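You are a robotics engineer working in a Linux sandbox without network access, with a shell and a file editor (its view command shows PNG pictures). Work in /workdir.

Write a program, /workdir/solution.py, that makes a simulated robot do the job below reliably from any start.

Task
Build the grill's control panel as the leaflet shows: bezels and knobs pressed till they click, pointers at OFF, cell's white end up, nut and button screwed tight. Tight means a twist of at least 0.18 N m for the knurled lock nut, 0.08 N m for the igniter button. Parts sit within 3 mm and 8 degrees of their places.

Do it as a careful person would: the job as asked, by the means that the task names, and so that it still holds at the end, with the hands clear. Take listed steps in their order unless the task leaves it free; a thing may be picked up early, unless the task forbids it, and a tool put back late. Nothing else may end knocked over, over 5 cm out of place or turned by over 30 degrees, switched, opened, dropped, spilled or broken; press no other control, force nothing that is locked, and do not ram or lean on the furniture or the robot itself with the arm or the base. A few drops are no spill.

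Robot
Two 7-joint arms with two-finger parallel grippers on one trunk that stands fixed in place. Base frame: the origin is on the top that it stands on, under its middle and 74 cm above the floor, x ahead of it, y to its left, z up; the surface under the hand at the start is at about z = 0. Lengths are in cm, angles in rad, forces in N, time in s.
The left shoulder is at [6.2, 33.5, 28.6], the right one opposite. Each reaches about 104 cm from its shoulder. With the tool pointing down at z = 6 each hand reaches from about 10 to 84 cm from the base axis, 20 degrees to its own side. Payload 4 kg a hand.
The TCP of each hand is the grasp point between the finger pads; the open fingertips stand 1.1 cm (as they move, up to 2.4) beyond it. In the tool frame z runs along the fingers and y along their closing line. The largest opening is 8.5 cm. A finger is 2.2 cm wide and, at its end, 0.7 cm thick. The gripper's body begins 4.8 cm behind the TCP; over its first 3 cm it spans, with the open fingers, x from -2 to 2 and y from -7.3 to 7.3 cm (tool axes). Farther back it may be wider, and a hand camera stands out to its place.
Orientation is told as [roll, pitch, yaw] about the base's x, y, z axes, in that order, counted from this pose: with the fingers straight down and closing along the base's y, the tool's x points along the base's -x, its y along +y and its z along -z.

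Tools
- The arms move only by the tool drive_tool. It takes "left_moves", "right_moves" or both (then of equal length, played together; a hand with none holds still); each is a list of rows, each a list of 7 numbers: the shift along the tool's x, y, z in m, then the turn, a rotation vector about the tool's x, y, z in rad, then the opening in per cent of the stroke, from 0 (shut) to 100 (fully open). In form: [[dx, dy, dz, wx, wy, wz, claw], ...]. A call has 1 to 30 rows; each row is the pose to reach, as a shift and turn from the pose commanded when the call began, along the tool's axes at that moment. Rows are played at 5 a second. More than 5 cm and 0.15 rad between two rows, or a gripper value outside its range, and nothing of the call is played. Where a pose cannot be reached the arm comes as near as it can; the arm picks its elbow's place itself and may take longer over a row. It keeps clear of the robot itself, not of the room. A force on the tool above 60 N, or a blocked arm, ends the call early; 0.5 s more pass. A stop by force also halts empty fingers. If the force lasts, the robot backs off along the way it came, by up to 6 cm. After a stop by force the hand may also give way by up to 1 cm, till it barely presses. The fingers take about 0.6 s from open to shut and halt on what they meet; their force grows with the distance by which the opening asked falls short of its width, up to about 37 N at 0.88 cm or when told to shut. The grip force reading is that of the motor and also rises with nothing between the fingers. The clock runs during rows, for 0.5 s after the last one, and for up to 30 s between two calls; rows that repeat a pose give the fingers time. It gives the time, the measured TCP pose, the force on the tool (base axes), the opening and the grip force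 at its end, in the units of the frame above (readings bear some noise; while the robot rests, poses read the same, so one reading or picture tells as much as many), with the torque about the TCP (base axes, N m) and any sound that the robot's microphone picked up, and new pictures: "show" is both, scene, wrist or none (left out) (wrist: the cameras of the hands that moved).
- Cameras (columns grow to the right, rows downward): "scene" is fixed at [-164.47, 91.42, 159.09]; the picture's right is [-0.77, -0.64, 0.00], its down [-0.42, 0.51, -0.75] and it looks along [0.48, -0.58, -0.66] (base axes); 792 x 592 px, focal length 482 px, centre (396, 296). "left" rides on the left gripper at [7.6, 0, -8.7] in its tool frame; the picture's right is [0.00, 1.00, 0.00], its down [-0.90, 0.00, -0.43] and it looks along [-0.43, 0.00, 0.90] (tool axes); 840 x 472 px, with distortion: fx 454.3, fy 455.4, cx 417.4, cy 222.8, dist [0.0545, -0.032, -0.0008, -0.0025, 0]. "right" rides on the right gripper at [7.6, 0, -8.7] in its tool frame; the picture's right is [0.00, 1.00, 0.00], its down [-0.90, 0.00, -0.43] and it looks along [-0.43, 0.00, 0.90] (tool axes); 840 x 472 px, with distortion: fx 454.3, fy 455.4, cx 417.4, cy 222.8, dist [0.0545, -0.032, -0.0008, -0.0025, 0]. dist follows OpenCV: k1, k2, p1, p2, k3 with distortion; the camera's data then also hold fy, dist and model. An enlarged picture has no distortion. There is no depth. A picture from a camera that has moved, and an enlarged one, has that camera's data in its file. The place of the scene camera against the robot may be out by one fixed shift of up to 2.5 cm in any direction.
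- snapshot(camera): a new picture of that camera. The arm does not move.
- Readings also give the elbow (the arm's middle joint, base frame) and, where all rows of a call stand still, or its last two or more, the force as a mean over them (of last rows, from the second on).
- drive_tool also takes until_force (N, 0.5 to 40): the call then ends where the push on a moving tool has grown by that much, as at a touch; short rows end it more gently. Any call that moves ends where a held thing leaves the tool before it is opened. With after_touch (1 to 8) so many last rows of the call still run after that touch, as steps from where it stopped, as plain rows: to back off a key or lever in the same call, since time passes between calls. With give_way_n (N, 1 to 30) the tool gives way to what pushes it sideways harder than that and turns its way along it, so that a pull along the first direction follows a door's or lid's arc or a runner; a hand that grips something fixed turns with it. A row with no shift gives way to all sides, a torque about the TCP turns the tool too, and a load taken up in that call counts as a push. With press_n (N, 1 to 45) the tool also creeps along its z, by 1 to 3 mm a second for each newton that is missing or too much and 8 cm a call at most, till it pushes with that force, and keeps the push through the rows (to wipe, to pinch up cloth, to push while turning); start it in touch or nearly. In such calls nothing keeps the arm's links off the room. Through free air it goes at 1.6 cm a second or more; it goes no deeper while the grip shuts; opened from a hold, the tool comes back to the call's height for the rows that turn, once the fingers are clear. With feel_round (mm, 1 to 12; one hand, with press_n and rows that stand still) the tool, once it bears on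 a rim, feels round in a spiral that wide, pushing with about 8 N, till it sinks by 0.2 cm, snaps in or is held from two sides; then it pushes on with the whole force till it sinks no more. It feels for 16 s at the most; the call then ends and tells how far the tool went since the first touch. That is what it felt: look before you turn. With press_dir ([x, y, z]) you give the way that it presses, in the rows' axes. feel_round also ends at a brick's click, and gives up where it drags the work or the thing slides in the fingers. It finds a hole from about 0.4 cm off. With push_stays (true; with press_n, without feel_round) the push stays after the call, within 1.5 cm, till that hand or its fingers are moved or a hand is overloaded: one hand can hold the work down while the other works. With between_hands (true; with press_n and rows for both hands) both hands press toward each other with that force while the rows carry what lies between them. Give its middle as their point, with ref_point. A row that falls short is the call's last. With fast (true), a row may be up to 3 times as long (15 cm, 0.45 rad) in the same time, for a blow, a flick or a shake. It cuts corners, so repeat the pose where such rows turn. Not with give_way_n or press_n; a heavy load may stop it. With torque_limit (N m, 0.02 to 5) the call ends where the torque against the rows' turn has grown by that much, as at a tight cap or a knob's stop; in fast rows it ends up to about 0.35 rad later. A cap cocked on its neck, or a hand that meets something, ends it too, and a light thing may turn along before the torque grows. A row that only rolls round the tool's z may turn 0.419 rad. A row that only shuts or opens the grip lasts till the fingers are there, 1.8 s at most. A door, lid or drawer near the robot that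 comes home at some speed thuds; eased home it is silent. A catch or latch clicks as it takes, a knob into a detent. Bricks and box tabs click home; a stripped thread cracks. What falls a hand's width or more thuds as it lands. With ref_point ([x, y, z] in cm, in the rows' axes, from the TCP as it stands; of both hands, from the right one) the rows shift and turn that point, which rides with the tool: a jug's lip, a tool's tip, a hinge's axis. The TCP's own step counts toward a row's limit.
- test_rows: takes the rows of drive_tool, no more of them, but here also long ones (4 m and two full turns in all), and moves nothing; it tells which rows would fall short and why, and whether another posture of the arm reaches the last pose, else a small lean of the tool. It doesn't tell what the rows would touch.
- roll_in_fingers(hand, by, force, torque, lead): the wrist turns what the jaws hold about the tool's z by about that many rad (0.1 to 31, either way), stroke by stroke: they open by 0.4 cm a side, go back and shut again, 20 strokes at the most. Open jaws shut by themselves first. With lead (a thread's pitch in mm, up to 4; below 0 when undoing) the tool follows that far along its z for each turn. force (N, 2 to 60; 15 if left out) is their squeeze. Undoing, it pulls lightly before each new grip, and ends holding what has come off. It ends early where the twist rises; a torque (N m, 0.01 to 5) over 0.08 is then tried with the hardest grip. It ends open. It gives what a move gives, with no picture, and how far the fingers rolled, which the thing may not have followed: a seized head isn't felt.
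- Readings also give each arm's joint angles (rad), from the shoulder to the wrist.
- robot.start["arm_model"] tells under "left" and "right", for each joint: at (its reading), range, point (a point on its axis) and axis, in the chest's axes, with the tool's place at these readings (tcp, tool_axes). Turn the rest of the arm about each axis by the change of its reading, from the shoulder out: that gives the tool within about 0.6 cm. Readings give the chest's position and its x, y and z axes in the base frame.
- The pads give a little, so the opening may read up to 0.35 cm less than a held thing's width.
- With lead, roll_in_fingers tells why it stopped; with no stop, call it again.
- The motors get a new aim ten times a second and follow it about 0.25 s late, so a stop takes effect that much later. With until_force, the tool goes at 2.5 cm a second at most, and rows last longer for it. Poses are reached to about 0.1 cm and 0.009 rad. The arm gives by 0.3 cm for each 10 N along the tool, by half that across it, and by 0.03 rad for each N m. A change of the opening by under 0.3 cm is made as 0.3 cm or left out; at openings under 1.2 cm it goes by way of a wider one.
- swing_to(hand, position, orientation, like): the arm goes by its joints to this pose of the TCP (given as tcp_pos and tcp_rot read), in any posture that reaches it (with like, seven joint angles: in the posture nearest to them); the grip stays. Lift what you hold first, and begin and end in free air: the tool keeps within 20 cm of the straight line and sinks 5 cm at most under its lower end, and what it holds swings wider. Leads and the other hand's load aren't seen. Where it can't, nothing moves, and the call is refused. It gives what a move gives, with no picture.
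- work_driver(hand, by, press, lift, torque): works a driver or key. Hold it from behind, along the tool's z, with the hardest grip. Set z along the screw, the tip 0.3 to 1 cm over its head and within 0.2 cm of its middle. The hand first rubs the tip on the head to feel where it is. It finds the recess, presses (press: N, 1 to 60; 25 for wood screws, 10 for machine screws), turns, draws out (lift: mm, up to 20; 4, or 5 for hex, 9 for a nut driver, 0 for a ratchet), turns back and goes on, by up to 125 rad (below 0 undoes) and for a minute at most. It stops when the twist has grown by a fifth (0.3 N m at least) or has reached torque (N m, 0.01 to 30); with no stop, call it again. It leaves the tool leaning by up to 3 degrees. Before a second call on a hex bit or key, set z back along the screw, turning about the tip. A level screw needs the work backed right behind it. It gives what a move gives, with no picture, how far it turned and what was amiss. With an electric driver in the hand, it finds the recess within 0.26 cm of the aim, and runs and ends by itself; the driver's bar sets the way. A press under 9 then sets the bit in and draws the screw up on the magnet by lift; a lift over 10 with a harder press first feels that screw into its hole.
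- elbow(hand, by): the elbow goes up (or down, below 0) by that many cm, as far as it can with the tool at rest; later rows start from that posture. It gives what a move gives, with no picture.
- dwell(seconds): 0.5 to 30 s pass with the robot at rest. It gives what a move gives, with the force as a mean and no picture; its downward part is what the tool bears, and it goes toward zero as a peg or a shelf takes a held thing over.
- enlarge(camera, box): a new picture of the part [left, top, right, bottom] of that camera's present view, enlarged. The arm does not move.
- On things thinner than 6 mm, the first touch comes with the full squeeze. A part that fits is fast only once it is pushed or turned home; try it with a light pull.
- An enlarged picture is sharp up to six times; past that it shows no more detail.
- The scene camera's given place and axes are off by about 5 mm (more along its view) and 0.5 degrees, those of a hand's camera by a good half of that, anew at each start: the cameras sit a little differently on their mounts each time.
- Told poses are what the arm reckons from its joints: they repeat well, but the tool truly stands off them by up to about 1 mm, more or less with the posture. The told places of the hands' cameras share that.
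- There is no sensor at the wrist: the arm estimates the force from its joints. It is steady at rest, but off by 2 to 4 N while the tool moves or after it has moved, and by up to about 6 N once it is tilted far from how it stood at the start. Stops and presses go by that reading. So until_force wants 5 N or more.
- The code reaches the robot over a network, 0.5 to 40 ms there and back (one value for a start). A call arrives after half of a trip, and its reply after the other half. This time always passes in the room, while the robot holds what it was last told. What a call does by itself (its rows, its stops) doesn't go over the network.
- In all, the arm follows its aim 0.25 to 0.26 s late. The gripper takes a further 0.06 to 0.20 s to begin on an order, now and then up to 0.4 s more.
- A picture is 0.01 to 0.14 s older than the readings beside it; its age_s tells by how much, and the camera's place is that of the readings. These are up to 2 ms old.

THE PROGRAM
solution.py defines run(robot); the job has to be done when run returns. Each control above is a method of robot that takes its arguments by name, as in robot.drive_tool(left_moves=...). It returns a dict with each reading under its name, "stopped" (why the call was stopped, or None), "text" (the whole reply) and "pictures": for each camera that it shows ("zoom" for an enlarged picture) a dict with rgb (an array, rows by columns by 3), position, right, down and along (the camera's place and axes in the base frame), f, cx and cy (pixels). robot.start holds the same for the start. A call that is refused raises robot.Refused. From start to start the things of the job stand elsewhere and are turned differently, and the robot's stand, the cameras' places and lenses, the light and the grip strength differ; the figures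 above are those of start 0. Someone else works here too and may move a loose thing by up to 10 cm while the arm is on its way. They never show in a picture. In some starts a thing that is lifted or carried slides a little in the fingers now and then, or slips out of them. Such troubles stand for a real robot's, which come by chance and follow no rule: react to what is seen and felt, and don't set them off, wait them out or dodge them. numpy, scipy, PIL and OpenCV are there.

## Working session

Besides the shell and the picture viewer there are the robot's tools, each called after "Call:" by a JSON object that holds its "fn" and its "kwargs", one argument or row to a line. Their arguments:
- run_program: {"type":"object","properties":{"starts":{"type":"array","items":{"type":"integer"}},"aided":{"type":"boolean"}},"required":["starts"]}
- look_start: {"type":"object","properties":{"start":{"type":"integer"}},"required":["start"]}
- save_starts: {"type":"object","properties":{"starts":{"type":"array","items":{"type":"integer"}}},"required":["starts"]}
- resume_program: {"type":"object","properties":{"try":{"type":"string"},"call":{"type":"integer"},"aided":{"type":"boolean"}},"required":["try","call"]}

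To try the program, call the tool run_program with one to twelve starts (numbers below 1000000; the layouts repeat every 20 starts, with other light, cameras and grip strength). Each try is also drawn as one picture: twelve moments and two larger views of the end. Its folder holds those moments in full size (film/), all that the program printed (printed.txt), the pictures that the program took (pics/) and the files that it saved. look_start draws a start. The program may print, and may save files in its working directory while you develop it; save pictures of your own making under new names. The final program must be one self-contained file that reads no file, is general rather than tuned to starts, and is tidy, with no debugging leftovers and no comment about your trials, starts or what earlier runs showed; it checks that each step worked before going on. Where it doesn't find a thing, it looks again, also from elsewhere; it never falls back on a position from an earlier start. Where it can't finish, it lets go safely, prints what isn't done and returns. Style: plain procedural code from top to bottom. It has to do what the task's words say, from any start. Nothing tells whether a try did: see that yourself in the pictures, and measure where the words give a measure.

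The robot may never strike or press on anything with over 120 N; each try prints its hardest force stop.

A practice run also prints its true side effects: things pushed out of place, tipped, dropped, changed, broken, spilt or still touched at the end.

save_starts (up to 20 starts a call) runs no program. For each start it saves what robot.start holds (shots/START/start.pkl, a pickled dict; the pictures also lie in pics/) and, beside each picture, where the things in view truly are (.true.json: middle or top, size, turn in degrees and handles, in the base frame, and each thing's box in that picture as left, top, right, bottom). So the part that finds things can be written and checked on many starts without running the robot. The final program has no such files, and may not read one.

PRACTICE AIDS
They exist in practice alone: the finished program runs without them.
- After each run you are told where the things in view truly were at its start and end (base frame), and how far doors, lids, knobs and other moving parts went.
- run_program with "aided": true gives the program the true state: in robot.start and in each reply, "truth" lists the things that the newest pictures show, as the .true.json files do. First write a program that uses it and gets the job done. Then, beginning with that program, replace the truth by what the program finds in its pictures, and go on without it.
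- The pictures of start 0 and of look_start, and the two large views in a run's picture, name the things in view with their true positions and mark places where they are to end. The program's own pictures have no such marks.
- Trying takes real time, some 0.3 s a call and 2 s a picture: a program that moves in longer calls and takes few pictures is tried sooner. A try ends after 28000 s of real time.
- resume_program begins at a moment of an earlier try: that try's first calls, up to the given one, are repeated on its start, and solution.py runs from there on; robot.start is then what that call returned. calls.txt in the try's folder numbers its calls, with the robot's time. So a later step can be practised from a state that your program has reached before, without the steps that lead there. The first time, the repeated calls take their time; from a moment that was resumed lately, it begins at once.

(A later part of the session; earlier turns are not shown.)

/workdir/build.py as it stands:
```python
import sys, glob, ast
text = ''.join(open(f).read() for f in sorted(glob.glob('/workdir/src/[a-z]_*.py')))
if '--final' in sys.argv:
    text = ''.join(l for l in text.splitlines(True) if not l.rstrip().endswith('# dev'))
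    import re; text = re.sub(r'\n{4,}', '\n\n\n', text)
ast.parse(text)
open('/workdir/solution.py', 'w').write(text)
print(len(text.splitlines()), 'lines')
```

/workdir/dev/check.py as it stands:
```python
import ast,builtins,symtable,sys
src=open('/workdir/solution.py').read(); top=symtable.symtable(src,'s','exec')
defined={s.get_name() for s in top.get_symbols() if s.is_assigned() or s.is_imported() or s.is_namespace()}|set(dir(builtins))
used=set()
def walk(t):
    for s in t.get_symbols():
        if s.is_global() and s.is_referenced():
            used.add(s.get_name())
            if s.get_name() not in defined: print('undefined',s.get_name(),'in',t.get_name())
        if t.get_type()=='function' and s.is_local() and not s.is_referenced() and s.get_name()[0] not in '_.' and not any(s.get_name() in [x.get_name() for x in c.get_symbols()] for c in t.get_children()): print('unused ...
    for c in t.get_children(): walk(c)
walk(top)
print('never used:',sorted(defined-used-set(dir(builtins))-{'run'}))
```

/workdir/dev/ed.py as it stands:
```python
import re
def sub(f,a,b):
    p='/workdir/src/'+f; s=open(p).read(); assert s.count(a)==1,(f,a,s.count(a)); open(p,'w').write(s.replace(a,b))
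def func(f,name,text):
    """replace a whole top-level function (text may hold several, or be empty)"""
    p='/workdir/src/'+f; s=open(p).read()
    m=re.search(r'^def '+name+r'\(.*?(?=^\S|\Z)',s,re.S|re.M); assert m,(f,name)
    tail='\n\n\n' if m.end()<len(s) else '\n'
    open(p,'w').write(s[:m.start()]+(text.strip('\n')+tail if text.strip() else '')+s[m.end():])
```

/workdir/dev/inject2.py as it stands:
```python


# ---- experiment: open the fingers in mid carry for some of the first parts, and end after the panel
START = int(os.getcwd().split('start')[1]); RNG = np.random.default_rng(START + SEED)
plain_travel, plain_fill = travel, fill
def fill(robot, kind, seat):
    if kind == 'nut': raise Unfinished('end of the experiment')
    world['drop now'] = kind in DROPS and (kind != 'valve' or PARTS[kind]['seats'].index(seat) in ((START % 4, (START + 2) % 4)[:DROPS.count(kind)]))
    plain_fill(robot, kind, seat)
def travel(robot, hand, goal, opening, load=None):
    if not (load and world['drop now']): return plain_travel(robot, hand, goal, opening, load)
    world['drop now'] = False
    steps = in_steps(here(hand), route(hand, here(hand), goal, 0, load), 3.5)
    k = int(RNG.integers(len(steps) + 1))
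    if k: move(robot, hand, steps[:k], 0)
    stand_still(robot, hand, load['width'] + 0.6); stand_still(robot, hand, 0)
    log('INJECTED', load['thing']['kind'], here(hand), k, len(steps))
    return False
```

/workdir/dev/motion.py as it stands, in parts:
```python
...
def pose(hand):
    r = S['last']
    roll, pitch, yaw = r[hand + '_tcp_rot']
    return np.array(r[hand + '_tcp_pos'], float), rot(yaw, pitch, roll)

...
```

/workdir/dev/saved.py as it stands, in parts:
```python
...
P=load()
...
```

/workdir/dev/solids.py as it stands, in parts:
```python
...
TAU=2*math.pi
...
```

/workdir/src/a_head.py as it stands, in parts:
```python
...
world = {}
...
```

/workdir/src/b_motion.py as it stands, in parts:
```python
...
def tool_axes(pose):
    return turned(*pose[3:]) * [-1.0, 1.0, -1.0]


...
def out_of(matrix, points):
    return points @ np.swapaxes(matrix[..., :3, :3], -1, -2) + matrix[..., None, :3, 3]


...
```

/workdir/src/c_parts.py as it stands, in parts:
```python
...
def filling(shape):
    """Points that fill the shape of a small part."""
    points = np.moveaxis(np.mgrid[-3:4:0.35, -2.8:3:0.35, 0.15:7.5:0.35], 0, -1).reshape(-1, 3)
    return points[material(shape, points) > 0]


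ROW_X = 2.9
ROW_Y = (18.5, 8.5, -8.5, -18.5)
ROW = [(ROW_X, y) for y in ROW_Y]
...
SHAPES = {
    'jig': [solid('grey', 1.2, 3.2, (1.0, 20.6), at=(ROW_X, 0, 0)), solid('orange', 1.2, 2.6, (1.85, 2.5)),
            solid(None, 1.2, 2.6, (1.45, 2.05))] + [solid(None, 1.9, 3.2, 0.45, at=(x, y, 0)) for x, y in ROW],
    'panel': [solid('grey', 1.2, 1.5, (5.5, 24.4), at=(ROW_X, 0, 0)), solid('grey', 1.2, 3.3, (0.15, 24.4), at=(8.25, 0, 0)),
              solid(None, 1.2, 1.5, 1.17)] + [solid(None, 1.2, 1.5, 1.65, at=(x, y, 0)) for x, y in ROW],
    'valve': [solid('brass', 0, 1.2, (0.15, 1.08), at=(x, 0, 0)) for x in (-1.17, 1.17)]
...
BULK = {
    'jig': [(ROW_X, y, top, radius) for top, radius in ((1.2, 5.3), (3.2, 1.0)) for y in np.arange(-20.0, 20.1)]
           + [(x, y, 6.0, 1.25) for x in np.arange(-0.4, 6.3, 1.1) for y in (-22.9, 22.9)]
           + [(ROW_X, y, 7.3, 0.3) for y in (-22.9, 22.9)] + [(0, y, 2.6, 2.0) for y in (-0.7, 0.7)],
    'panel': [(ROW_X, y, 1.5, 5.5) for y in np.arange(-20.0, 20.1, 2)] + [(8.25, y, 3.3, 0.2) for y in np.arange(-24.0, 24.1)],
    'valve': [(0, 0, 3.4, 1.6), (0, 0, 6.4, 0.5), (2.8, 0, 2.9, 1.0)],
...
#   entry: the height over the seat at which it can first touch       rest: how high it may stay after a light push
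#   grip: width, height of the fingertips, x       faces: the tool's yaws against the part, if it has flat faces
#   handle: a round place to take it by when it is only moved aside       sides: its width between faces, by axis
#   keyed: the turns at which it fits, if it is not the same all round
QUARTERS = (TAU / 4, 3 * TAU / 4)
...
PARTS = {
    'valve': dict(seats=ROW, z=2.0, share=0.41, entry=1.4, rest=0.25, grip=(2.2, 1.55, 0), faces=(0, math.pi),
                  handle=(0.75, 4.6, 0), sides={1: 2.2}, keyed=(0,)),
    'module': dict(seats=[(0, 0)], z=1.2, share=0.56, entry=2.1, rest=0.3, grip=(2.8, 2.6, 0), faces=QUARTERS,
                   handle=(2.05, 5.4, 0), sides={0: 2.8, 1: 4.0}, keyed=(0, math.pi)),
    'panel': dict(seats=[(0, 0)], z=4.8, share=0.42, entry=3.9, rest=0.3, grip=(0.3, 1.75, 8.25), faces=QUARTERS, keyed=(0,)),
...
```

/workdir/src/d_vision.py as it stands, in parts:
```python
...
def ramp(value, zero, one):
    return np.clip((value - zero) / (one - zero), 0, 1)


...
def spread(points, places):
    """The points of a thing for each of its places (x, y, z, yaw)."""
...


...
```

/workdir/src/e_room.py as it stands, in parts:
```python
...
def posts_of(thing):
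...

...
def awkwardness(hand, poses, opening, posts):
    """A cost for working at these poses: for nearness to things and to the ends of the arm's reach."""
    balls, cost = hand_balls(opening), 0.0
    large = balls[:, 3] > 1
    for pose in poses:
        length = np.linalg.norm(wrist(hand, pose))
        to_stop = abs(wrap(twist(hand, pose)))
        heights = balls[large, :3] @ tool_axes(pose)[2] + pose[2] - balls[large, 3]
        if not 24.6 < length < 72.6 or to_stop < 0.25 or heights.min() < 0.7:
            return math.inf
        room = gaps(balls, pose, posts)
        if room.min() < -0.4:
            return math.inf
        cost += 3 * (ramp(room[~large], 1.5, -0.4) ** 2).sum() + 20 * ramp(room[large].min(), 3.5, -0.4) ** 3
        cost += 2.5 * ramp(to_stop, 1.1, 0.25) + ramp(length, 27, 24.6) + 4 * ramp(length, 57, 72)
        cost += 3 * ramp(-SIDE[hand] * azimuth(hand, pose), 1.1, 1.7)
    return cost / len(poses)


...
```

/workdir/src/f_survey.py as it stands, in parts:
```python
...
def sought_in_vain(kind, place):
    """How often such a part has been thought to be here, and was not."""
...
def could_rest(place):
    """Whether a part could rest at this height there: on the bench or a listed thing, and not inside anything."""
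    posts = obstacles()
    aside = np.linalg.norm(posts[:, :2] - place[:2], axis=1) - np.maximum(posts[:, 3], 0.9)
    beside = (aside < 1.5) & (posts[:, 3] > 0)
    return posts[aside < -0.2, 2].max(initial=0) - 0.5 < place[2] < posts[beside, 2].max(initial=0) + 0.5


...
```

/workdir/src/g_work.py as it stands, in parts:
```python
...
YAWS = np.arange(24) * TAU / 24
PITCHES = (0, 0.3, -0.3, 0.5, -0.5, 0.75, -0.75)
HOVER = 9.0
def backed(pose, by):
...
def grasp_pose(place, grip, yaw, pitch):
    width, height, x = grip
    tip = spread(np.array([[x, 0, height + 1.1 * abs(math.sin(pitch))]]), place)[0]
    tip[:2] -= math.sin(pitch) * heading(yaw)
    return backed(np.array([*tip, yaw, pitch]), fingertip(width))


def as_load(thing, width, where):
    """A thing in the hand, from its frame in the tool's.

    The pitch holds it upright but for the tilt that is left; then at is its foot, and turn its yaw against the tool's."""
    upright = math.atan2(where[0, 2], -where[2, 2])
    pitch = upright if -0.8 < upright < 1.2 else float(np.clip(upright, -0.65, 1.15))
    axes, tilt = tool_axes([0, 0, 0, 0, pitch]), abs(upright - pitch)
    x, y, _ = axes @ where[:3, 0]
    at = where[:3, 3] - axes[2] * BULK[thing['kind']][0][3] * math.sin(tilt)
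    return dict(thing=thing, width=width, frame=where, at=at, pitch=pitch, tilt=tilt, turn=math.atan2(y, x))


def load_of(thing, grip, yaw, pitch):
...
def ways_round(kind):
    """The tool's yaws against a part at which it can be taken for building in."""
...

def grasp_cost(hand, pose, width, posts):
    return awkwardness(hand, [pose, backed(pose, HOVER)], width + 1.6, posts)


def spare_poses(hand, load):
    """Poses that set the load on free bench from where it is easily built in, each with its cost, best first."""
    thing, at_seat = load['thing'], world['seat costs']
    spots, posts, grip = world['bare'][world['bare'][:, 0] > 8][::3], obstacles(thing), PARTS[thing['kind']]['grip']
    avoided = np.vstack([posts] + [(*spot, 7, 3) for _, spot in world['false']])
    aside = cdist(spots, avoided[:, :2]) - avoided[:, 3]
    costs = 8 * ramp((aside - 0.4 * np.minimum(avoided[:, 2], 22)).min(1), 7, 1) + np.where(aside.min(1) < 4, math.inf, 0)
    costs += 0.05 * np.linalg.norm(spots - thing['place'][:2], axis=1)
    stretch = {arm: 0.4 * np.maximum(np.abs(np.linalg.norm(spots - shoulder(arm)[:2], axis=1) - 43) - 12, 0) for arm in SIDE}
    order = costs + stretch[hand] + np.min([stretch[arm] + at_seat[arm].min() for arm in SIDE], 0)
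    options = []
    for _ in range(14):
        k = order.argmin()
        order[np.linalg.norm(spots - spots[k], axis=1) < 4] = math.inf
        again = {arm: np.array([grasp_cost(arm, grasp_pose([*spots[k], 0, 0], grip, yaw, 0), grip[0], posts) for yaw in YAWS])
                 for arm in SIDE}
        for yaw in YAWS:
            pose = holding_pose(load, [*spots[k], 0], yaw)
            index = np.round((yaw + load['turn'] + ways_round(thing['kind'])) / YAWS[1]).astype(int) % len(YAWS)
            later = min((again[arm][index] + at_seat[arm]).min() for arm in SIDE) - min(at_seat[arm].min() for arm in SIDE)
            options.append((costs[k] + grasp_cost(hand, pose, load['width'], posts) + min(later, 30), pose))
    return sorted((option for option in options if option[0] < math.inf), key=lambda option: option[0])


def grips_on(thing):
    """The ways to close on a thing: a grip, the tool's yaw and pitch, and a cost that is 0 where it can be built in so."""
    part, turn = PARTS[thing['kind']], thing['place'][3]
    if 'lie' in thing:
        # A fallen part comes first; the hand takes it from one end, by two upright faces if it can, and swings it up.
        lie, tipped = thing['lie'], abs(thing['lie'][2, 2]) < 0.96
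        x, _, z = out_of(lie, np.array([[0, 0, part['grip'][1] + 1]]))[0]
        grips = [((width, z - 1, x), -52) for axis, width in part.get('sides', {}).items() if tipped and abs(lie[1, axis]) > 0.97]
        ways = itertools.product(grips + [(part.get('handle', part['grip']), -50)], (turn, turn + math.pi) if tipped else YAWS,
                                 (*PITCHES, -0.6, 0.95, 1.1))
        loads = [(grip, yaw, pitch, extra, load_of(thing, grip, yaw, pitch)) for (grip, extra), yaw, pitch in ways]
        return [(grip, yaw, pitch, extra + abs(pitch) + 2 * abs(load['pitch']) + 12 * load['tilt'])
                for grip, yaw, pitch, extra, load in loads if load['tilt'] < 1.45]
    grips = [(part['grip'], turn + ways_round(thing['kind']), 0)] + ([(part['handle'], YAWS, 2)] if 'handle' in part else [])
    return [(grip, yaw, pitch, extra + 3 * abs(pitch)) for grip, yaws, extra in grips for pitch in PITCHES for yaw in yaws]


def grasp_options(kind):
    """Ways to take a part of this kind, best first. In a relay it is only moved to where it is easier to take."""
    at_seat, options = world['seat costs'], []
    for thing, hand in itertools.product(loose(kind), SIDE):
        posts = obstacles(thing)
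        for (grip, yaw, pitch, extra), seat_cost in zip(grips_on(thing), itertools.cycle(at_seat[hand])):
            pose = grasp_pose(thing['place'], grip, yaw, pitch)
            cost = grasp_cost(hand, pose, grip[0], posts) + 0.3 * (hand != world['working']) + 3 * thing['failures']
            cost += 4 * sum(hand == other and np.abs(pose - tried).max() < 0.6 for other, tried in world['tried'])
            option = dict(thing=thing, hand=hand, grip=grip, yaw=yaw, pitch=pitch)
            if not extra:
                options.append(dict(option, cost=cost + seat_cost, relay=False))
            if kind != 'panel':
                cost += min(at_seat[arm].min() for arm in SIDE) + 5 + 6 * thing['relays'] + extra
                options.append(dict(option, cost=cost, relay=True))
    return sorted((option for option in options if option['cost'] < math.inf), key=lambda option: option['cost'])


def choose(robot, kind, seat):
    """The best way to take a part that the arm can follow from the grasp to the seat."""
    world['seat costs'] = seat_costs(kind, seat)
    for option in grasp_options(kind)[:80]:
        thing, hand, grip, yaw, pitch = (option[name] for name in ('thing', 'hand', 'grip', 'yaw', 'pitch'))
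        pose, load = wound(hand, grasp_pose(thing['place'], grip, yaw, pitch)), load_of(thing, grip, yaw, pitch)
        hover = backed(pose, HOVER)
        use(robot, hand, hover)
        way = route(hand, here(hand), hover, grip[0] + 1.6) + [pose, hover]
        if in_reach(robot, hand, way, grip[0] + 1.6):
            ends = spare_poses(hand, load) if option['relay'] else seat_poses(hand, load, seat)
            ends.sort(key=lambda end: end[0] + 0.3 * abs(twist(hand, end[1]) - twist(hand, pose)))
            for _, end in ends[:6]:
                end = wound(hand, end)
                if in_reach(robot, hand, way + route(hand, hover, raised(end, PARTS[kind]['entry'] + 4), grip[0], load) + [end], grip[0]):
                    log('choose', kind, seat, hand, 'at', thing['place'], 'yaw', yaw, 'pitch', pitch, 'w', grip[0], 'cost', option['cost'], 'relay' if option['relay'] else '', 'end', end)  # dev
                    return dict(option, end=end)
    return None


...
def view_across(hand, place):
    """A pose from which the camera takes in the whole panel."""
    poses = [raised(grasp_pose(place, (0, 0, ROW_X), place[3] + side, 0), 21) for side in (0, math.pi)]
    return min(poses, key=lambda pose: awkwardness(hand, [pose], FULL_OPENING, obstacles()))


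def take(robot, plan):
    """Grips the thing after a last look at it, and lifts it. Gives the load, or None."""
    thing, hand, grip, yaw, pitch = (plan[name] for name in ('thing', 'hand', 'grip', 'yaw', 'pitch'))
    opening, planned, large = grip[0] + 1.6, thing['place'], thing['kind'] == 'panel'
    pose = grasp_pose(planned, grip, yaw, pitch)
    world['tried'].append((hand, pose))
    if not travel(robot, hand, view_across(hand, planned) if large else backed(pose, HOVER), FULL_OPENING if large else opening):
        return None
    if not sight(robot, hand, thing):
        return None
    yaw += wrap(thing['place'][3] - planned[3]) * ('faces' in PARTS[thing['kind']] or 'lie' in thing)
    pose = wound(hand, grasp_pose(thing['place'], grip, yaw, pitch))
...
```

View /tmp/a.png

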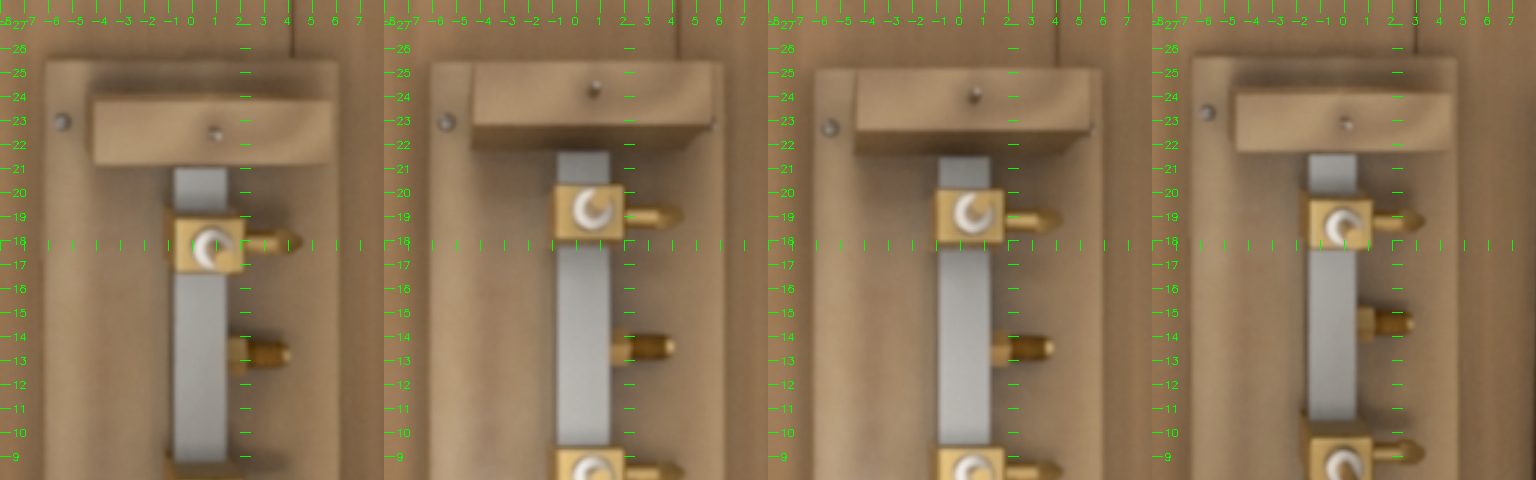

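```bash
cd /workdir && cp -r src bak/src_027 && python3 - <<'E'
import sys; sys.path.insert(0,'dev')
from ed import *
sub('c_parts.py','''ROW_X = 2.9
ROW_Y''','''def slab(half_x, half_y, top):
    """Posts that fill a flat block about the row of seats."""
    row = [(ROW_X, y * (half_y - half_x), top, half_x) for y in np.linspace(-1, 1, 31)]
    return row + [(ROW_X + a * (half_x - radius), b * (half_y - radius), top, radius)
                  for radius in (3.5, 2.0, 0.7) for a in (-1, 1) for b in (-1, 1)]


ROW_X = 2.9
ROW_Y''')
sub('c_parts.py','''    'jig': [(ROW_X, y, top, radius) for top, radius in ((1.2, 5.3), (3.2, 1.0)) for y in np.arange(-20.0, 20.1)]
''','''    'jig': slab(6.1, 25.5, 1.2) + [(ROW_X, y, 3.2, 1.0) for y in np.arange(-21.0, 21.1)] + [(x, 13.5, 2.9, 0.7) for x in (4.5, 6.0)]
''')
sub('c_parts.py','''    'panel': [(ROW_X, y, 1.5, 5.5) for y in np.arange(-20.0, 20.1, 2)] + [(8.25, y, 3.3, 0.2) for y in np.arange(-24.0, 24.1)],''',
'''    'panel': slab(5.5, 24.4, 1.5) + [(8.25, y, 3.3, 0.2) for y in np.arange(-24.0, 24.1, 0.6)],''')
sub('c_parts.py','''#   grip: width, height of the fingertips, x       faces: the tool's yaws against the part, if it has flat faces
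#   handle: a round place to take it by when it is only moved aside       sides: its width between faces, by axis
''','''#   grip: width, height of the fingertips, x, y       faces: the tool's yaws against the part, if it has flat faces
#   handle: a round place to take it by when it is only moved aside       sides: where it ends, along its x and y
''')
import re
p='src/c_parts.py'; s=open(p).read()
s=re.sub(r"(grip|handle)=\(([\d.]+), ([\d.]+), ([\d.]+)\)",r"\1=(\2, \3, \4, 0)",s)
s=s.replace("sides={1: 2.2}","sides=((-1.32, 3.75), (-1.1, 1.1))").replace("sides={0: 2.8, 1: 4.0}","sides=((-1.4, 1.4), (-2.0, 2.0))")
open(p,'w').write(s)
sub('g_work.py','''    width, height, x = grip
    tip = spread(np.array([[x, 0, height''','''    width, height, x, y = grip
    tip = spread(np.array([[x, y, height''')
sub('g_work.py','(0, 0, ROW_X), place[3]','(0, 0, ROW_X, 0), place[3]')
func('g_work.py','grips_on','''
def grips_on(thing):
    """The ways to close on a thing: a grip, the tool's yaw and pitch, and a cost that is 0 where it can be built in so."""
    part, turn = PARTS[thing['kind']], thing['place'][3]
    if 'lie' not in thing:
        grips = [(part['grip'], turn + ways_round(thing['kind']), 0)] + ([(part['handle'], YAWS, 2)] if 'handle' in part else [])
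        return [(grip, yaw, pitch, extra + 3 * abs(pitch)) for grip, yaws, extra in grips for pitch in PITCHES for yaw in yaws]
    # A fallen part comes first; the hand takes it from one end, by two upright faces if it can, and swings it up.
    lie, tipped, grips = thing['lie'], abs(thing['lie'][2, 2]) < 0.96, [(part.get('handle', part['grip']), -50)]
    for axis, (low, high) in enumerate(part.get('sides', ())):
        x, y, z = out_of(lie, np.eye(3)[[axis]] * (low + high) / 2 + [0, 0, part['grip'][1] + 0.7])[0]
        if tipped and abs(lie[1, axis]) > 0.97:
            grips.append(((high - low, z - min(1.0, high - 0.3), x, y), -52 + 2 * abs(y)))
    ways = itertools.product(grips, (turn, turn + math.pi) if tipped else YAWS, (*PITCHES, 0.15, -0.15, -0.6, 0.95, 1.1))
    loads = [(grip, yaw, pitch, extra, load_of(thing, grip, yaw, pitch)) for (grip, extra), yaw, pitch in ways]
    return [(grip, yaw, pitch, extra + abs(pitch) + 2 * abs(load['pitch']) + 12 * load['tilt'])
            for grip, yaw, pitch, extra, load in loads if load['tilt'] < 1.45]
''')
func('g_work.py','grasp_cost','''
def opening_for(thing, width):
    """How far the fingers stand open as they go down; less at a fallen part, which often lies close to others."""
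    return width + (0.9 if 'lie' in thing else 1.6)


def grasp_cost(hand, pose, opening, posts):
    return awkwardness(hand, [pose, backed(pose, HOVER)], opening, posts)
''')
sub('g_work.py',"grip, yaw, 0), grip[0], posts) for yaw in YAWS])","grip, yaw, 0), grip[0] + 1.6, posts) for yaw in YAWS])")
sub('g_work.py',"grasp_cost(hand, pose, load['width'], posts) + min(later","grasp_cost(hand, pose, load['width'] + 1.6, posts) + min(later")
sub('g_work.py','''            cost = grasp_cost(hand, pose, grip[0], posts) + 0.3 * (hand != world['working']) + 3 * thing['failures']
            cost += 4 * sum(hand == other and np.abs(pose - tried).max() < 0.6 for other, tried in world['tried'])
''','''            cost = grasp_cost(hand, pose, opening_for(thing, grip[0]), posts) + 0.3 * (hand != world['working']) + 3 * thing['failures']
            cost += sum(2 + 3 * (hand == other and math.cos(yaw - tried[3]) > 0) for other, tried in world['tried']
                        if math.dist(pose[:3], tried[:3]) < 0.9 and abs(math.sin(yaw - tried[3])) < 0.5)
''')
sub('g_work.py',"grasp_options(kind)[:80]","grasp_options(kind)[:150]")
sub('g_work.py',"opening, planned, large = grip[0] + 1.6,","opening, planned, large = opening_for(thing, grip[0]),")
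sub('g_work.py',"    if 'lie' in thing:\n        world['false'].append((thing['kind'], thing['place'][:2]))","    if 'lie' in thing and thing['failures'] > 1:\n        world['false'].append((thing['kind'], thing['place'][:2]))")
sub('e_room.py',"cost += 3 * (ramp(room[~large], 1.5, -0.4) ** 2).sum() + 20","cost += 3 * (ramp(room[~large], 1.5, -0.4) ** 2).sum() + 20 * ramp(room.min(), 0.1, -0.4)\n        cost += 20")
func('f_survey.py','is_free','''
def on_bench(place):
    return 'bench' not in world or np.linalg.norm(world['bench'] - place[:2], axis=1).min() <= 1.5


def is_free(kind, place):
    """Whether a part could stand there: on the bench, where nothing else is known and it was not sought in vain."""
    if sought_in_vain(kind, place) > 1 or not on_bench(place):
        return False
    taken = np.vstack([posts_of(thing) for thing in world['things']] + [world['posts'][world['posts'][:, 2] > 9]])
    return kind == 'panel' or (np.linalg.norm(taken[:, :2] - place[:2], axis=1) > np.maximum(taken[:, 3] + 0.3, 0.8)).all()
''')
sub('f_survey.py',"    return posts[aside < -0.2, 2].max(initial=0) - 0.5 < place[2] < posts[beside, 2].max(initial=0) + 0.5",
"    return on_bench(place) and posts[aside < -0.2, 2].max(initial=0) - 0.5 < place[2] < posts[beside, 2].max(initial=0) + 0.5")
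E
python3 build.py; ls /tmp/world_*; cat dev/t_stock.py | head -30
```

```text
1662 lines
/tmp/world_019_start1.pkl
/tmp/world_019_start4.pkl
/tmp/world_019_start6.pkl
/tmp/world_019_start7.pkl
/tmp/world_021_start1.pkl
/tmp/world_021_start14.pkl
/tmp/world_021_start17.pkl
/tmp/world_021_start2.pkl
/tmp/world_021_start3.pkl
/tmp/world_021_start5.pkl
/tmp/world_021_start8.pkl
/tmp/world_021_start9.pkl
/tmp/world_022_start45.pkl
/tmp/world_024_start10.pkl
/tmp/world_024_start11.pkl
/tmp/world_024_start4.pkl
/tmp/world_024_start6.pkl
/tmp/world_024_start8.pkl
import sys,time,resource,pickle,shutil,os; sys.path.insert(0,'/workdir/dev')
from sv import *
os.chdir('/tmp'); P['log']=lambda *a:None
for run in sys.argv[1:]:
    V,T=survey(run); W=P['world']; W.pop('bench',0); t=time.time(); P['take_stock'](V); shutil.copy('map.pkl',f'/tmp/map_{run}.pkl')
    ok=lambda k,p: any(q[0]==k and np.hypot(*(p[:2]-q[1:3]))<1.2 for q in T)
    print(run,'%.0fs'%(time.time()-t),resource.getrusage(0).ru_maxrss//1024,'MB',len(W['things'])-1,'wrong',[(t['kind'],t['place'][:2].round()) for t in W['things'][2:] if not ok(t['kind'],t['place'])],'low true',sorted((round(float(f[0]),2),f[1]) for f in W['dbg'] if ok(*f[1:]))[:2],'high false',sorted((round(float(f[0]),2),f[1]) for f in W['dbg'] if not ok(*f[1:]))[-2:],flush=True)
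    pickle.dump({k:v for k,v in W.items() if k!='now'},open(f'/tmp/world_{run}.pkl','wb'))
```

```bash
cd /workdir && python3 - <<'E'
import sys; sys.path.insert(0,'dev')
from ed import *
sub('g_work.py','''    for axis, (low, high) in enumerate(part.get('sides', ())):
''','''    floor = max(out_of(lie, filling(SHAPES[thing['kind']]))[:, 2].min() + 0.1, 0.2 - thing['place'][2])
    for axis, (low, high) in enumerate(part.get('sides', ())):
''')
sub('g_work.py',"z - min(1.0, high - 0.3), x, y)","max(z - 1, floor), x, y)")
E
cat > dev/t_cover.py <<'E'
"""share of random fallen poses near the carrying ways for which a grasp is planned"""
import sys,time; sys.path.insert(0,'/workdir/dev')
from saved import *
W=P['world']; P['log']=lambda *a:None; rng=np.random.default_rng(0); T=P['turned']; pi=math.pi
LIES={'valve':[('side',T(0,0,pi/2)),('side',T(0,0,-pi/2)),('side',T(0,0,pi/2)),('side',T(0,0,-pi/2)),('back',T(0,-pi/2))],'module':[('broad',T(0,pi/2)),('broad',T(0,pi/2)),('narrow',T(0,0,pi/2))]}
tot={}
for run in sys.argv[2:]:
    base=pickle.load(open(f'/tmp/world_{run}.pkl','rb'))
    for kind in ('valve','module'):
        W.update(base); W['things']=[dict(t) for t in base['things']]; W['lost']={}; W['tried']=[]
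        if kind=='module':
            for t,s in zip(P['loose']('valve'),P['ROW']): t.update(built=True,place=P['seat_place']('left','valve',s))
        W['seat costs']=P['seat_costs'](kind,P['PARTS'][kind]['seats'][0]); things=W['things']; n=0
        while n<int(sys.argv[1]):
            W['things']=things; src=P['loose'](kind); t0=src[rng.integers(len(src))]; seat=P['seat_place']('left',kind,P['PARTS'][kind]['seats'][rng.integers(len(P['PARTS'][kind]['seats']))])
            xy=t0['place'][:2]+rng.random()*(seat[:2]-t0['place'][:2])+rng.normal(0,5,2)
            name,R=LIES[kind][rng.integers(len(LIES[kind]))]; R=T(rng.random()*2*pi)@R; pts=P['filling'](P['SHAPES'][kind]); c=pts.mean(0); q=(pts-c)@R.T
            posts=P['obstacles'](t0); d=P['cdist'](q[::4,:2]+xy,posts[:,:2])-np.maximum(posts[:,3],0.5); under=np.where(d<0,posts[:,2],0).max(1)
            if under.max()>1.6 or under.min()!=under.max() or not P['on_bench'](xy): continue
            where=P['frame']([*xy,under.max()-q[:,2].min()+0.05]-R@c,R); n+=1
            t=dict(kind=kind,built=False,failures=0,relays=0,**P['as_fallen'](kind,where)); W['things']=[x for x in things if x is not t0]+[t]
            keep=P['loose']; P['loose']=lambda k:[t]; o=P['grasp_options'](kind); P['loose']=keep
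            if o:
                o=o[0]; pose=P['grasp_pose'](t['place'],o['grip'],o['yaw'],o['pitch']); gap=P['gaps'](P['hand_balls'](o['grip'][0]+0.9),pose,P['obstacles'](t)).min(); tilt=P['load_of'](t,o['grip'],o['yaw'],o['pitch'])['tilt']
                res='tight' if gap<0 else 'two-step' if tilt>0.45 else 'ok'; w=round(o['grip'][0],1)
            else: res,w='none',0
            tot.setdefault((kind,name),[]).append((res,w))
            if res in('none','tight'): print(run,kind,name,xy.round(1),'z',under.max(),'heading',t['place'][3].round(1),res,'jig',W['jig']['left'][:2].round(0),flush=True)
import collections
for k,v in tot.items(): print(k,dict(collections.Counter(v)))
E
time python3 dev/t_cover.py 15 021_start1 021_start2 021_start3 021_start5 021_start8 021_start9 021_start14 021_start17
```

```text
021_start1 valve side [17.2 15. ] z 0.0 heading 2.4 none jig [27.  4.]
021_start1 module broad [20.9 24.7] z 0.0 heading -1.2 tight jig [27.  4.]
021_start1 module narrow [22.2 11. ] z 0.0 heading -1.5 tight jig [27.  4.]
021_start2 valve back [ 22.8 -18.9] z 0.0 heading -1.3 none jig [ 27. -26.]
021_start2 module broad [55.2 -2.1] z 0.0 heading -0.3 tight jig [ 27. -26.]
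021_start3 valve side [ 22.2 -11.6] z 0.0 heading -1.1 none jig [27. -6.]
021_start3 valve back [26.9 11.5] z 1.2 heading 1.9 tight jig [27. -6.]
021_start5 valve side [14.9 39.1] z 0.0 heading -2.2 none jig [27.  4.]
021_start5 module narrow [21.7 16.5] z 0.0 heading -1.3 tight jig [27.  4.]
021_start8 module narrow [44.7 25. ] z 0.0 heading -2.9 none jig [27. -1.]
021_start9 valve side [ 22.  -24.9] z 0.0 heading 1.0 none jig [ 27. -16.]
021_start14 valve side [49.9  6.6] z 0.0 heading 0.4 tight jig [ 17. -16.]
021_start14 module narrow [ 11.4 -12.7] z 0.0 heading -1.2 tight jig [ 17. -16.]
021_start14 module broad [42.9 11.9] z 0.0 heading -1.6 tight jig [ 17. -16.]
021_start17 valve side [22.3 15.2] z 1.2 heading 1.4 none jig [22.  4.]
021_start17 module broad [57.6 30.6] z 0.0 heading 0.1 none jig [22.  4.]
021_start17 module broad [59.6 32.3] z 0.0 heading -2.4 tight jig [22.  4.]
('valve', 'side') {('ok', 5.1): 34, ('ok', 0.8): 39, ('none', 0): 5, ('two-step', 5.1): 9, ('two-step', 0.8): 2, ('tight', 0.8): 1}
('valve', 'back') {('ok', 0.8): 3, ('ok', 2.2): 21, ('two-step', 2.2): 4, ('none', 0): 1, ('tight', 2.2): 1}
('module', 'broad') {('ok', 4.0): 65, ('tight', 4.0): 3, ('two-step', 4.0): 5, ('ok', 2.0): 5, ('tight', 2.0): 1, ('none', 0): 1}
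('module', 'narrow') {('ok', 2.8): 33, ('tight', 2.8): 3, ('two-step', 2.0): 1, ('none', 0): 1, ('two-step', 2.8): 1, ('ok', 2.0): 1}
real	0m18.102s
user	0m18.168s
sys	0m0.088s
```

```bash
cd /workdir && python3 - <<'E'
import sys; sys.path.insert(0,'dev')
from ed import *
sub('c_parts.py',"handle=(0.75, 4.6, 0, 0), sides=((-1.32, 3.75), (-1.1, 1.1)), keyed=(0,)),",
"handle=(0.75, 4.6, 0, 0), keyed=(0,), spans=((5.07, 1.2, 2.3), (2.2, 0, 2.3), (6.4, 0.6, 3.2))),")
sub('c_parts.py',"handle=(2.05, 5.4, 0, 0), sides=((-1.4, 1.4), (-2.0, 2.0)), keyed=(0, math.pi)),",
"handle=(2.05, 5.4, 0, 0), keyed=(0, math.pi), spans=((2.8, 0, 3.3), (4.0, 0, 3.3), (7.4, 0, 3.7))),")
sub('c_parts.py',"""only moved aside       sides: where it ends, along its x and y
#   keyed: the turns at which it fits, if it is not the same all round
""","""only moved aside
#   keyed: the turns at which it fits, if it is not the same all round
#   spans: its width along its x, y and z, each with the x and z at which it is gripped so when it lies
""")
func('g_work.py','grips_on','''
def grips_on(thing):
    """The ways to close on a thing: a grip, the tool's yaw and pitch, and a cost that is 0 where it can be built in so."""
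    part, turn = PARTS[thing['kind']], thing['place'][3]
    if 'lie' not in thing:
        grips = [(part['grip'], turn + ways_round(thing['kind']), 0)] + ([(part['handle'], YAWS, 2)] if 'handle' in part else [])
        return [(grip, yaw, pitch, extra + 3 * abs(pitch)) for grip, yaws, extra in grips for pitch in PITCHES for yaw in yaws]
    # A fallen part comes first; the hand takes it from one end, by two upright faces if it can, and swings it up.
    lie, tipped = thing['lie'], abs(thing['lie'][2, 2]) < 0.96
    grips = [(part.get('handle', part['grip']), np.array([0, math.pi]) if tipped else YAWS, -50)]
    floor = max(out_of(lie, filling(SHAPES[thing['kind']]))[:, 2].min() + 0.1, 0.2 - thing['place'][2])
    for (width, x, z), across in zip(part.get('spans', ()), lie[:3, :3].T):
        x, y, z = out_of(lie, np.array([[x, 0, z]]))[0]
        if tipped and abs(across[2]) < 0.24:
            grips.append(((width, max(z - 1, floor), x, y), math.atan2(across[1], across[0]) + np.array(QUARTERS), -52 + 2 * abs(y)))
    loads = [(grip, turn + yaw, pitch, extra, load_of(thing, grip, turn + yaw, pitch))
             for grip, yaws, extra in grips for yaw in yaws for pitch in (*PITCHES, 0.15, -0.15, -0.6, 0.95, 1.1)]
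    return [(grip, yaw, pitch, extra + abs(pitch) + 2 * abs(load['pitch']) + 12 * load['tilt'])
            for grip, yaw, pitch, extra, load in loads if load['tilt'] < 1.6]
''')
sub('g_work.py','''    upright = math.atan2(where[0, 2], -where[2, 2])
    pitch = upright if -0.8 < upright < 1.2 else float(np.clip(upright, -0.65, 1.15))
    axes, tilt = tool_axes([0, 0, 0, 0, pitch]), abs(upright - pitch)
''','''    lengthwise = abs(where[1, 2]) > 0.7
    upright = 0.0 if lengthwise else math.atan2(where[0, 2], -where[2, 2])
    pitch = upright if -0.8 < upright < 1.2 else float(np.clip(upright, -0.65, 1.15))
    axes, tilt = tool_axes([0, 0, 0, 0, pitch]), TAU / 4 if lengthwise else abs(upright - pitch)
''')
E
time python3 dev/t_cover.py 30 021_start1 021_start2 021_start3 021_start5 021_start8 021_start9 021_start14 021_start17
```

```text
021_start1 module broad [37.2 31. ] z 0.0 heading -1.1 tight jig [27.  4.]
021_start2 valve side [ 5.9 -8.8] z 0.0 heading 2.6 tight jig [ 27. -26.]
021_start2 module narrow [ 26.8 -18.1] z 1.2 heading -1.3 tight jig [ 27. -26.]
021_start3 valve side [32.3 23.4] z 0.0 heading -0.8 tight jig [27. -6.]
021_start3 module broad [46.4 11.8] z 1.5 heading 1.5 tight jig [27. -6.]
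021_start5 valve side [20.6 -3. ] z 0.0 heading -0.9 tight jig [27.  4.]
021_start5 valve side [ 9.5 44.5] z 0.0 heading -2.8 tight jig [27.  4.]
021_start5 valve back [19.2 44. ] z 0.0 heading 3.1 tight jig [27.  4.]
021_start5 module broad [33.3  8.2] z 1.2 heading -1.6 tight jig [27.  4.]
021_start8 valve side [36.5 33.6] z 0.0 heading -0.2 tight jig [27. -1.]
021_start8 valve side [28.8 28.2] z 0.0 heading -2.1 tight jig [27. -1.]
021_start8 module broad [26.8 14.7] z 1.2 heading 1.6 tight jig [27. -1.]
021_start14 valve side [11.6 28.5] z 0.0 heading 1.4 tight jig [ 17. -16.]
021_start14 module broad [43.5  5.3] z 0.0 heading -0.0 tight jig [ 17. -16.]
021_start14 module narrow [38.5  4.9] z 1.5 heading -1.5 tight jig [ 17. -16.]
021_start17 valve side [15.  20.7] z 0.0 heading 0.9 tight jig [22.  4.]
021_start17 valve side [38.7 48.3] z 0.0 heading -2.4 tight jig [22.  4.]
021_start17 module broad [50.7 29.8] z 0.0 heading -0.5 tight jig [22.  4.]
021_start17 module broad [41.2 21.6] z 1.5 heading -1.1 tight jig [22.  4.]
021_start17 module narrow [17.2  6. ] z 0.0 heading 1.7 tight jig [22.  4.]
021_start17 module broad [61.5 30.5] z 0.0 heading 0.0 tight jig [22.  4.]
('valve', 'side') {('ok', 5.1): 71, ('ok', 0.8): 72, ('two-step', 6.4): 7, ('two-step', 5.1): 18, ('tight', 5.1): 6, ('tight', 0.8): 3, ('two-step', 0.8): 2}
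('valve', 'back') {('ok', 0.8): 6, ('ok', 2.2): 48, ('two-step', 2.2): 4, ('tight', 0.8): 1, ('two-step', 6.4): 2}
('module', 'narrow') {('ok', 2.8): 63, ('ok', 2.0): 10, ('two-step', 7.4): 3, ('tight', 7.4): 1, ('two-step', 2.8): 4, ('tight', 2.8): 2}
('module', 'broad') {('two-step', 4.0): 8, ('ok', 4.0): 120, ('ok', 2.0): 13, ('tight', 7.4): 3, ('two-step', 2.0): 1, ('two-step', 7.4): 7, ('tight', 2.0): 2, ('tight', 4.0): 3}
real	0m49.876s
user	0m49.942s
sys	0m0.132s
```

```bash
cd /workdir && python3 build.py && python3 dev/check.py | grep -v ^unused; sed -i "s/if kind == 'nut': raise/if kind == LAST: raise/" dev/inject2.py; (echo "SEED, DROPS, LAST = 200, ['valve','valve','module'], 'panel'"; cat dev/inject2.py) >> solution.py
```

```text
1666 lines
never used: ['json', 'os', 'time']
```

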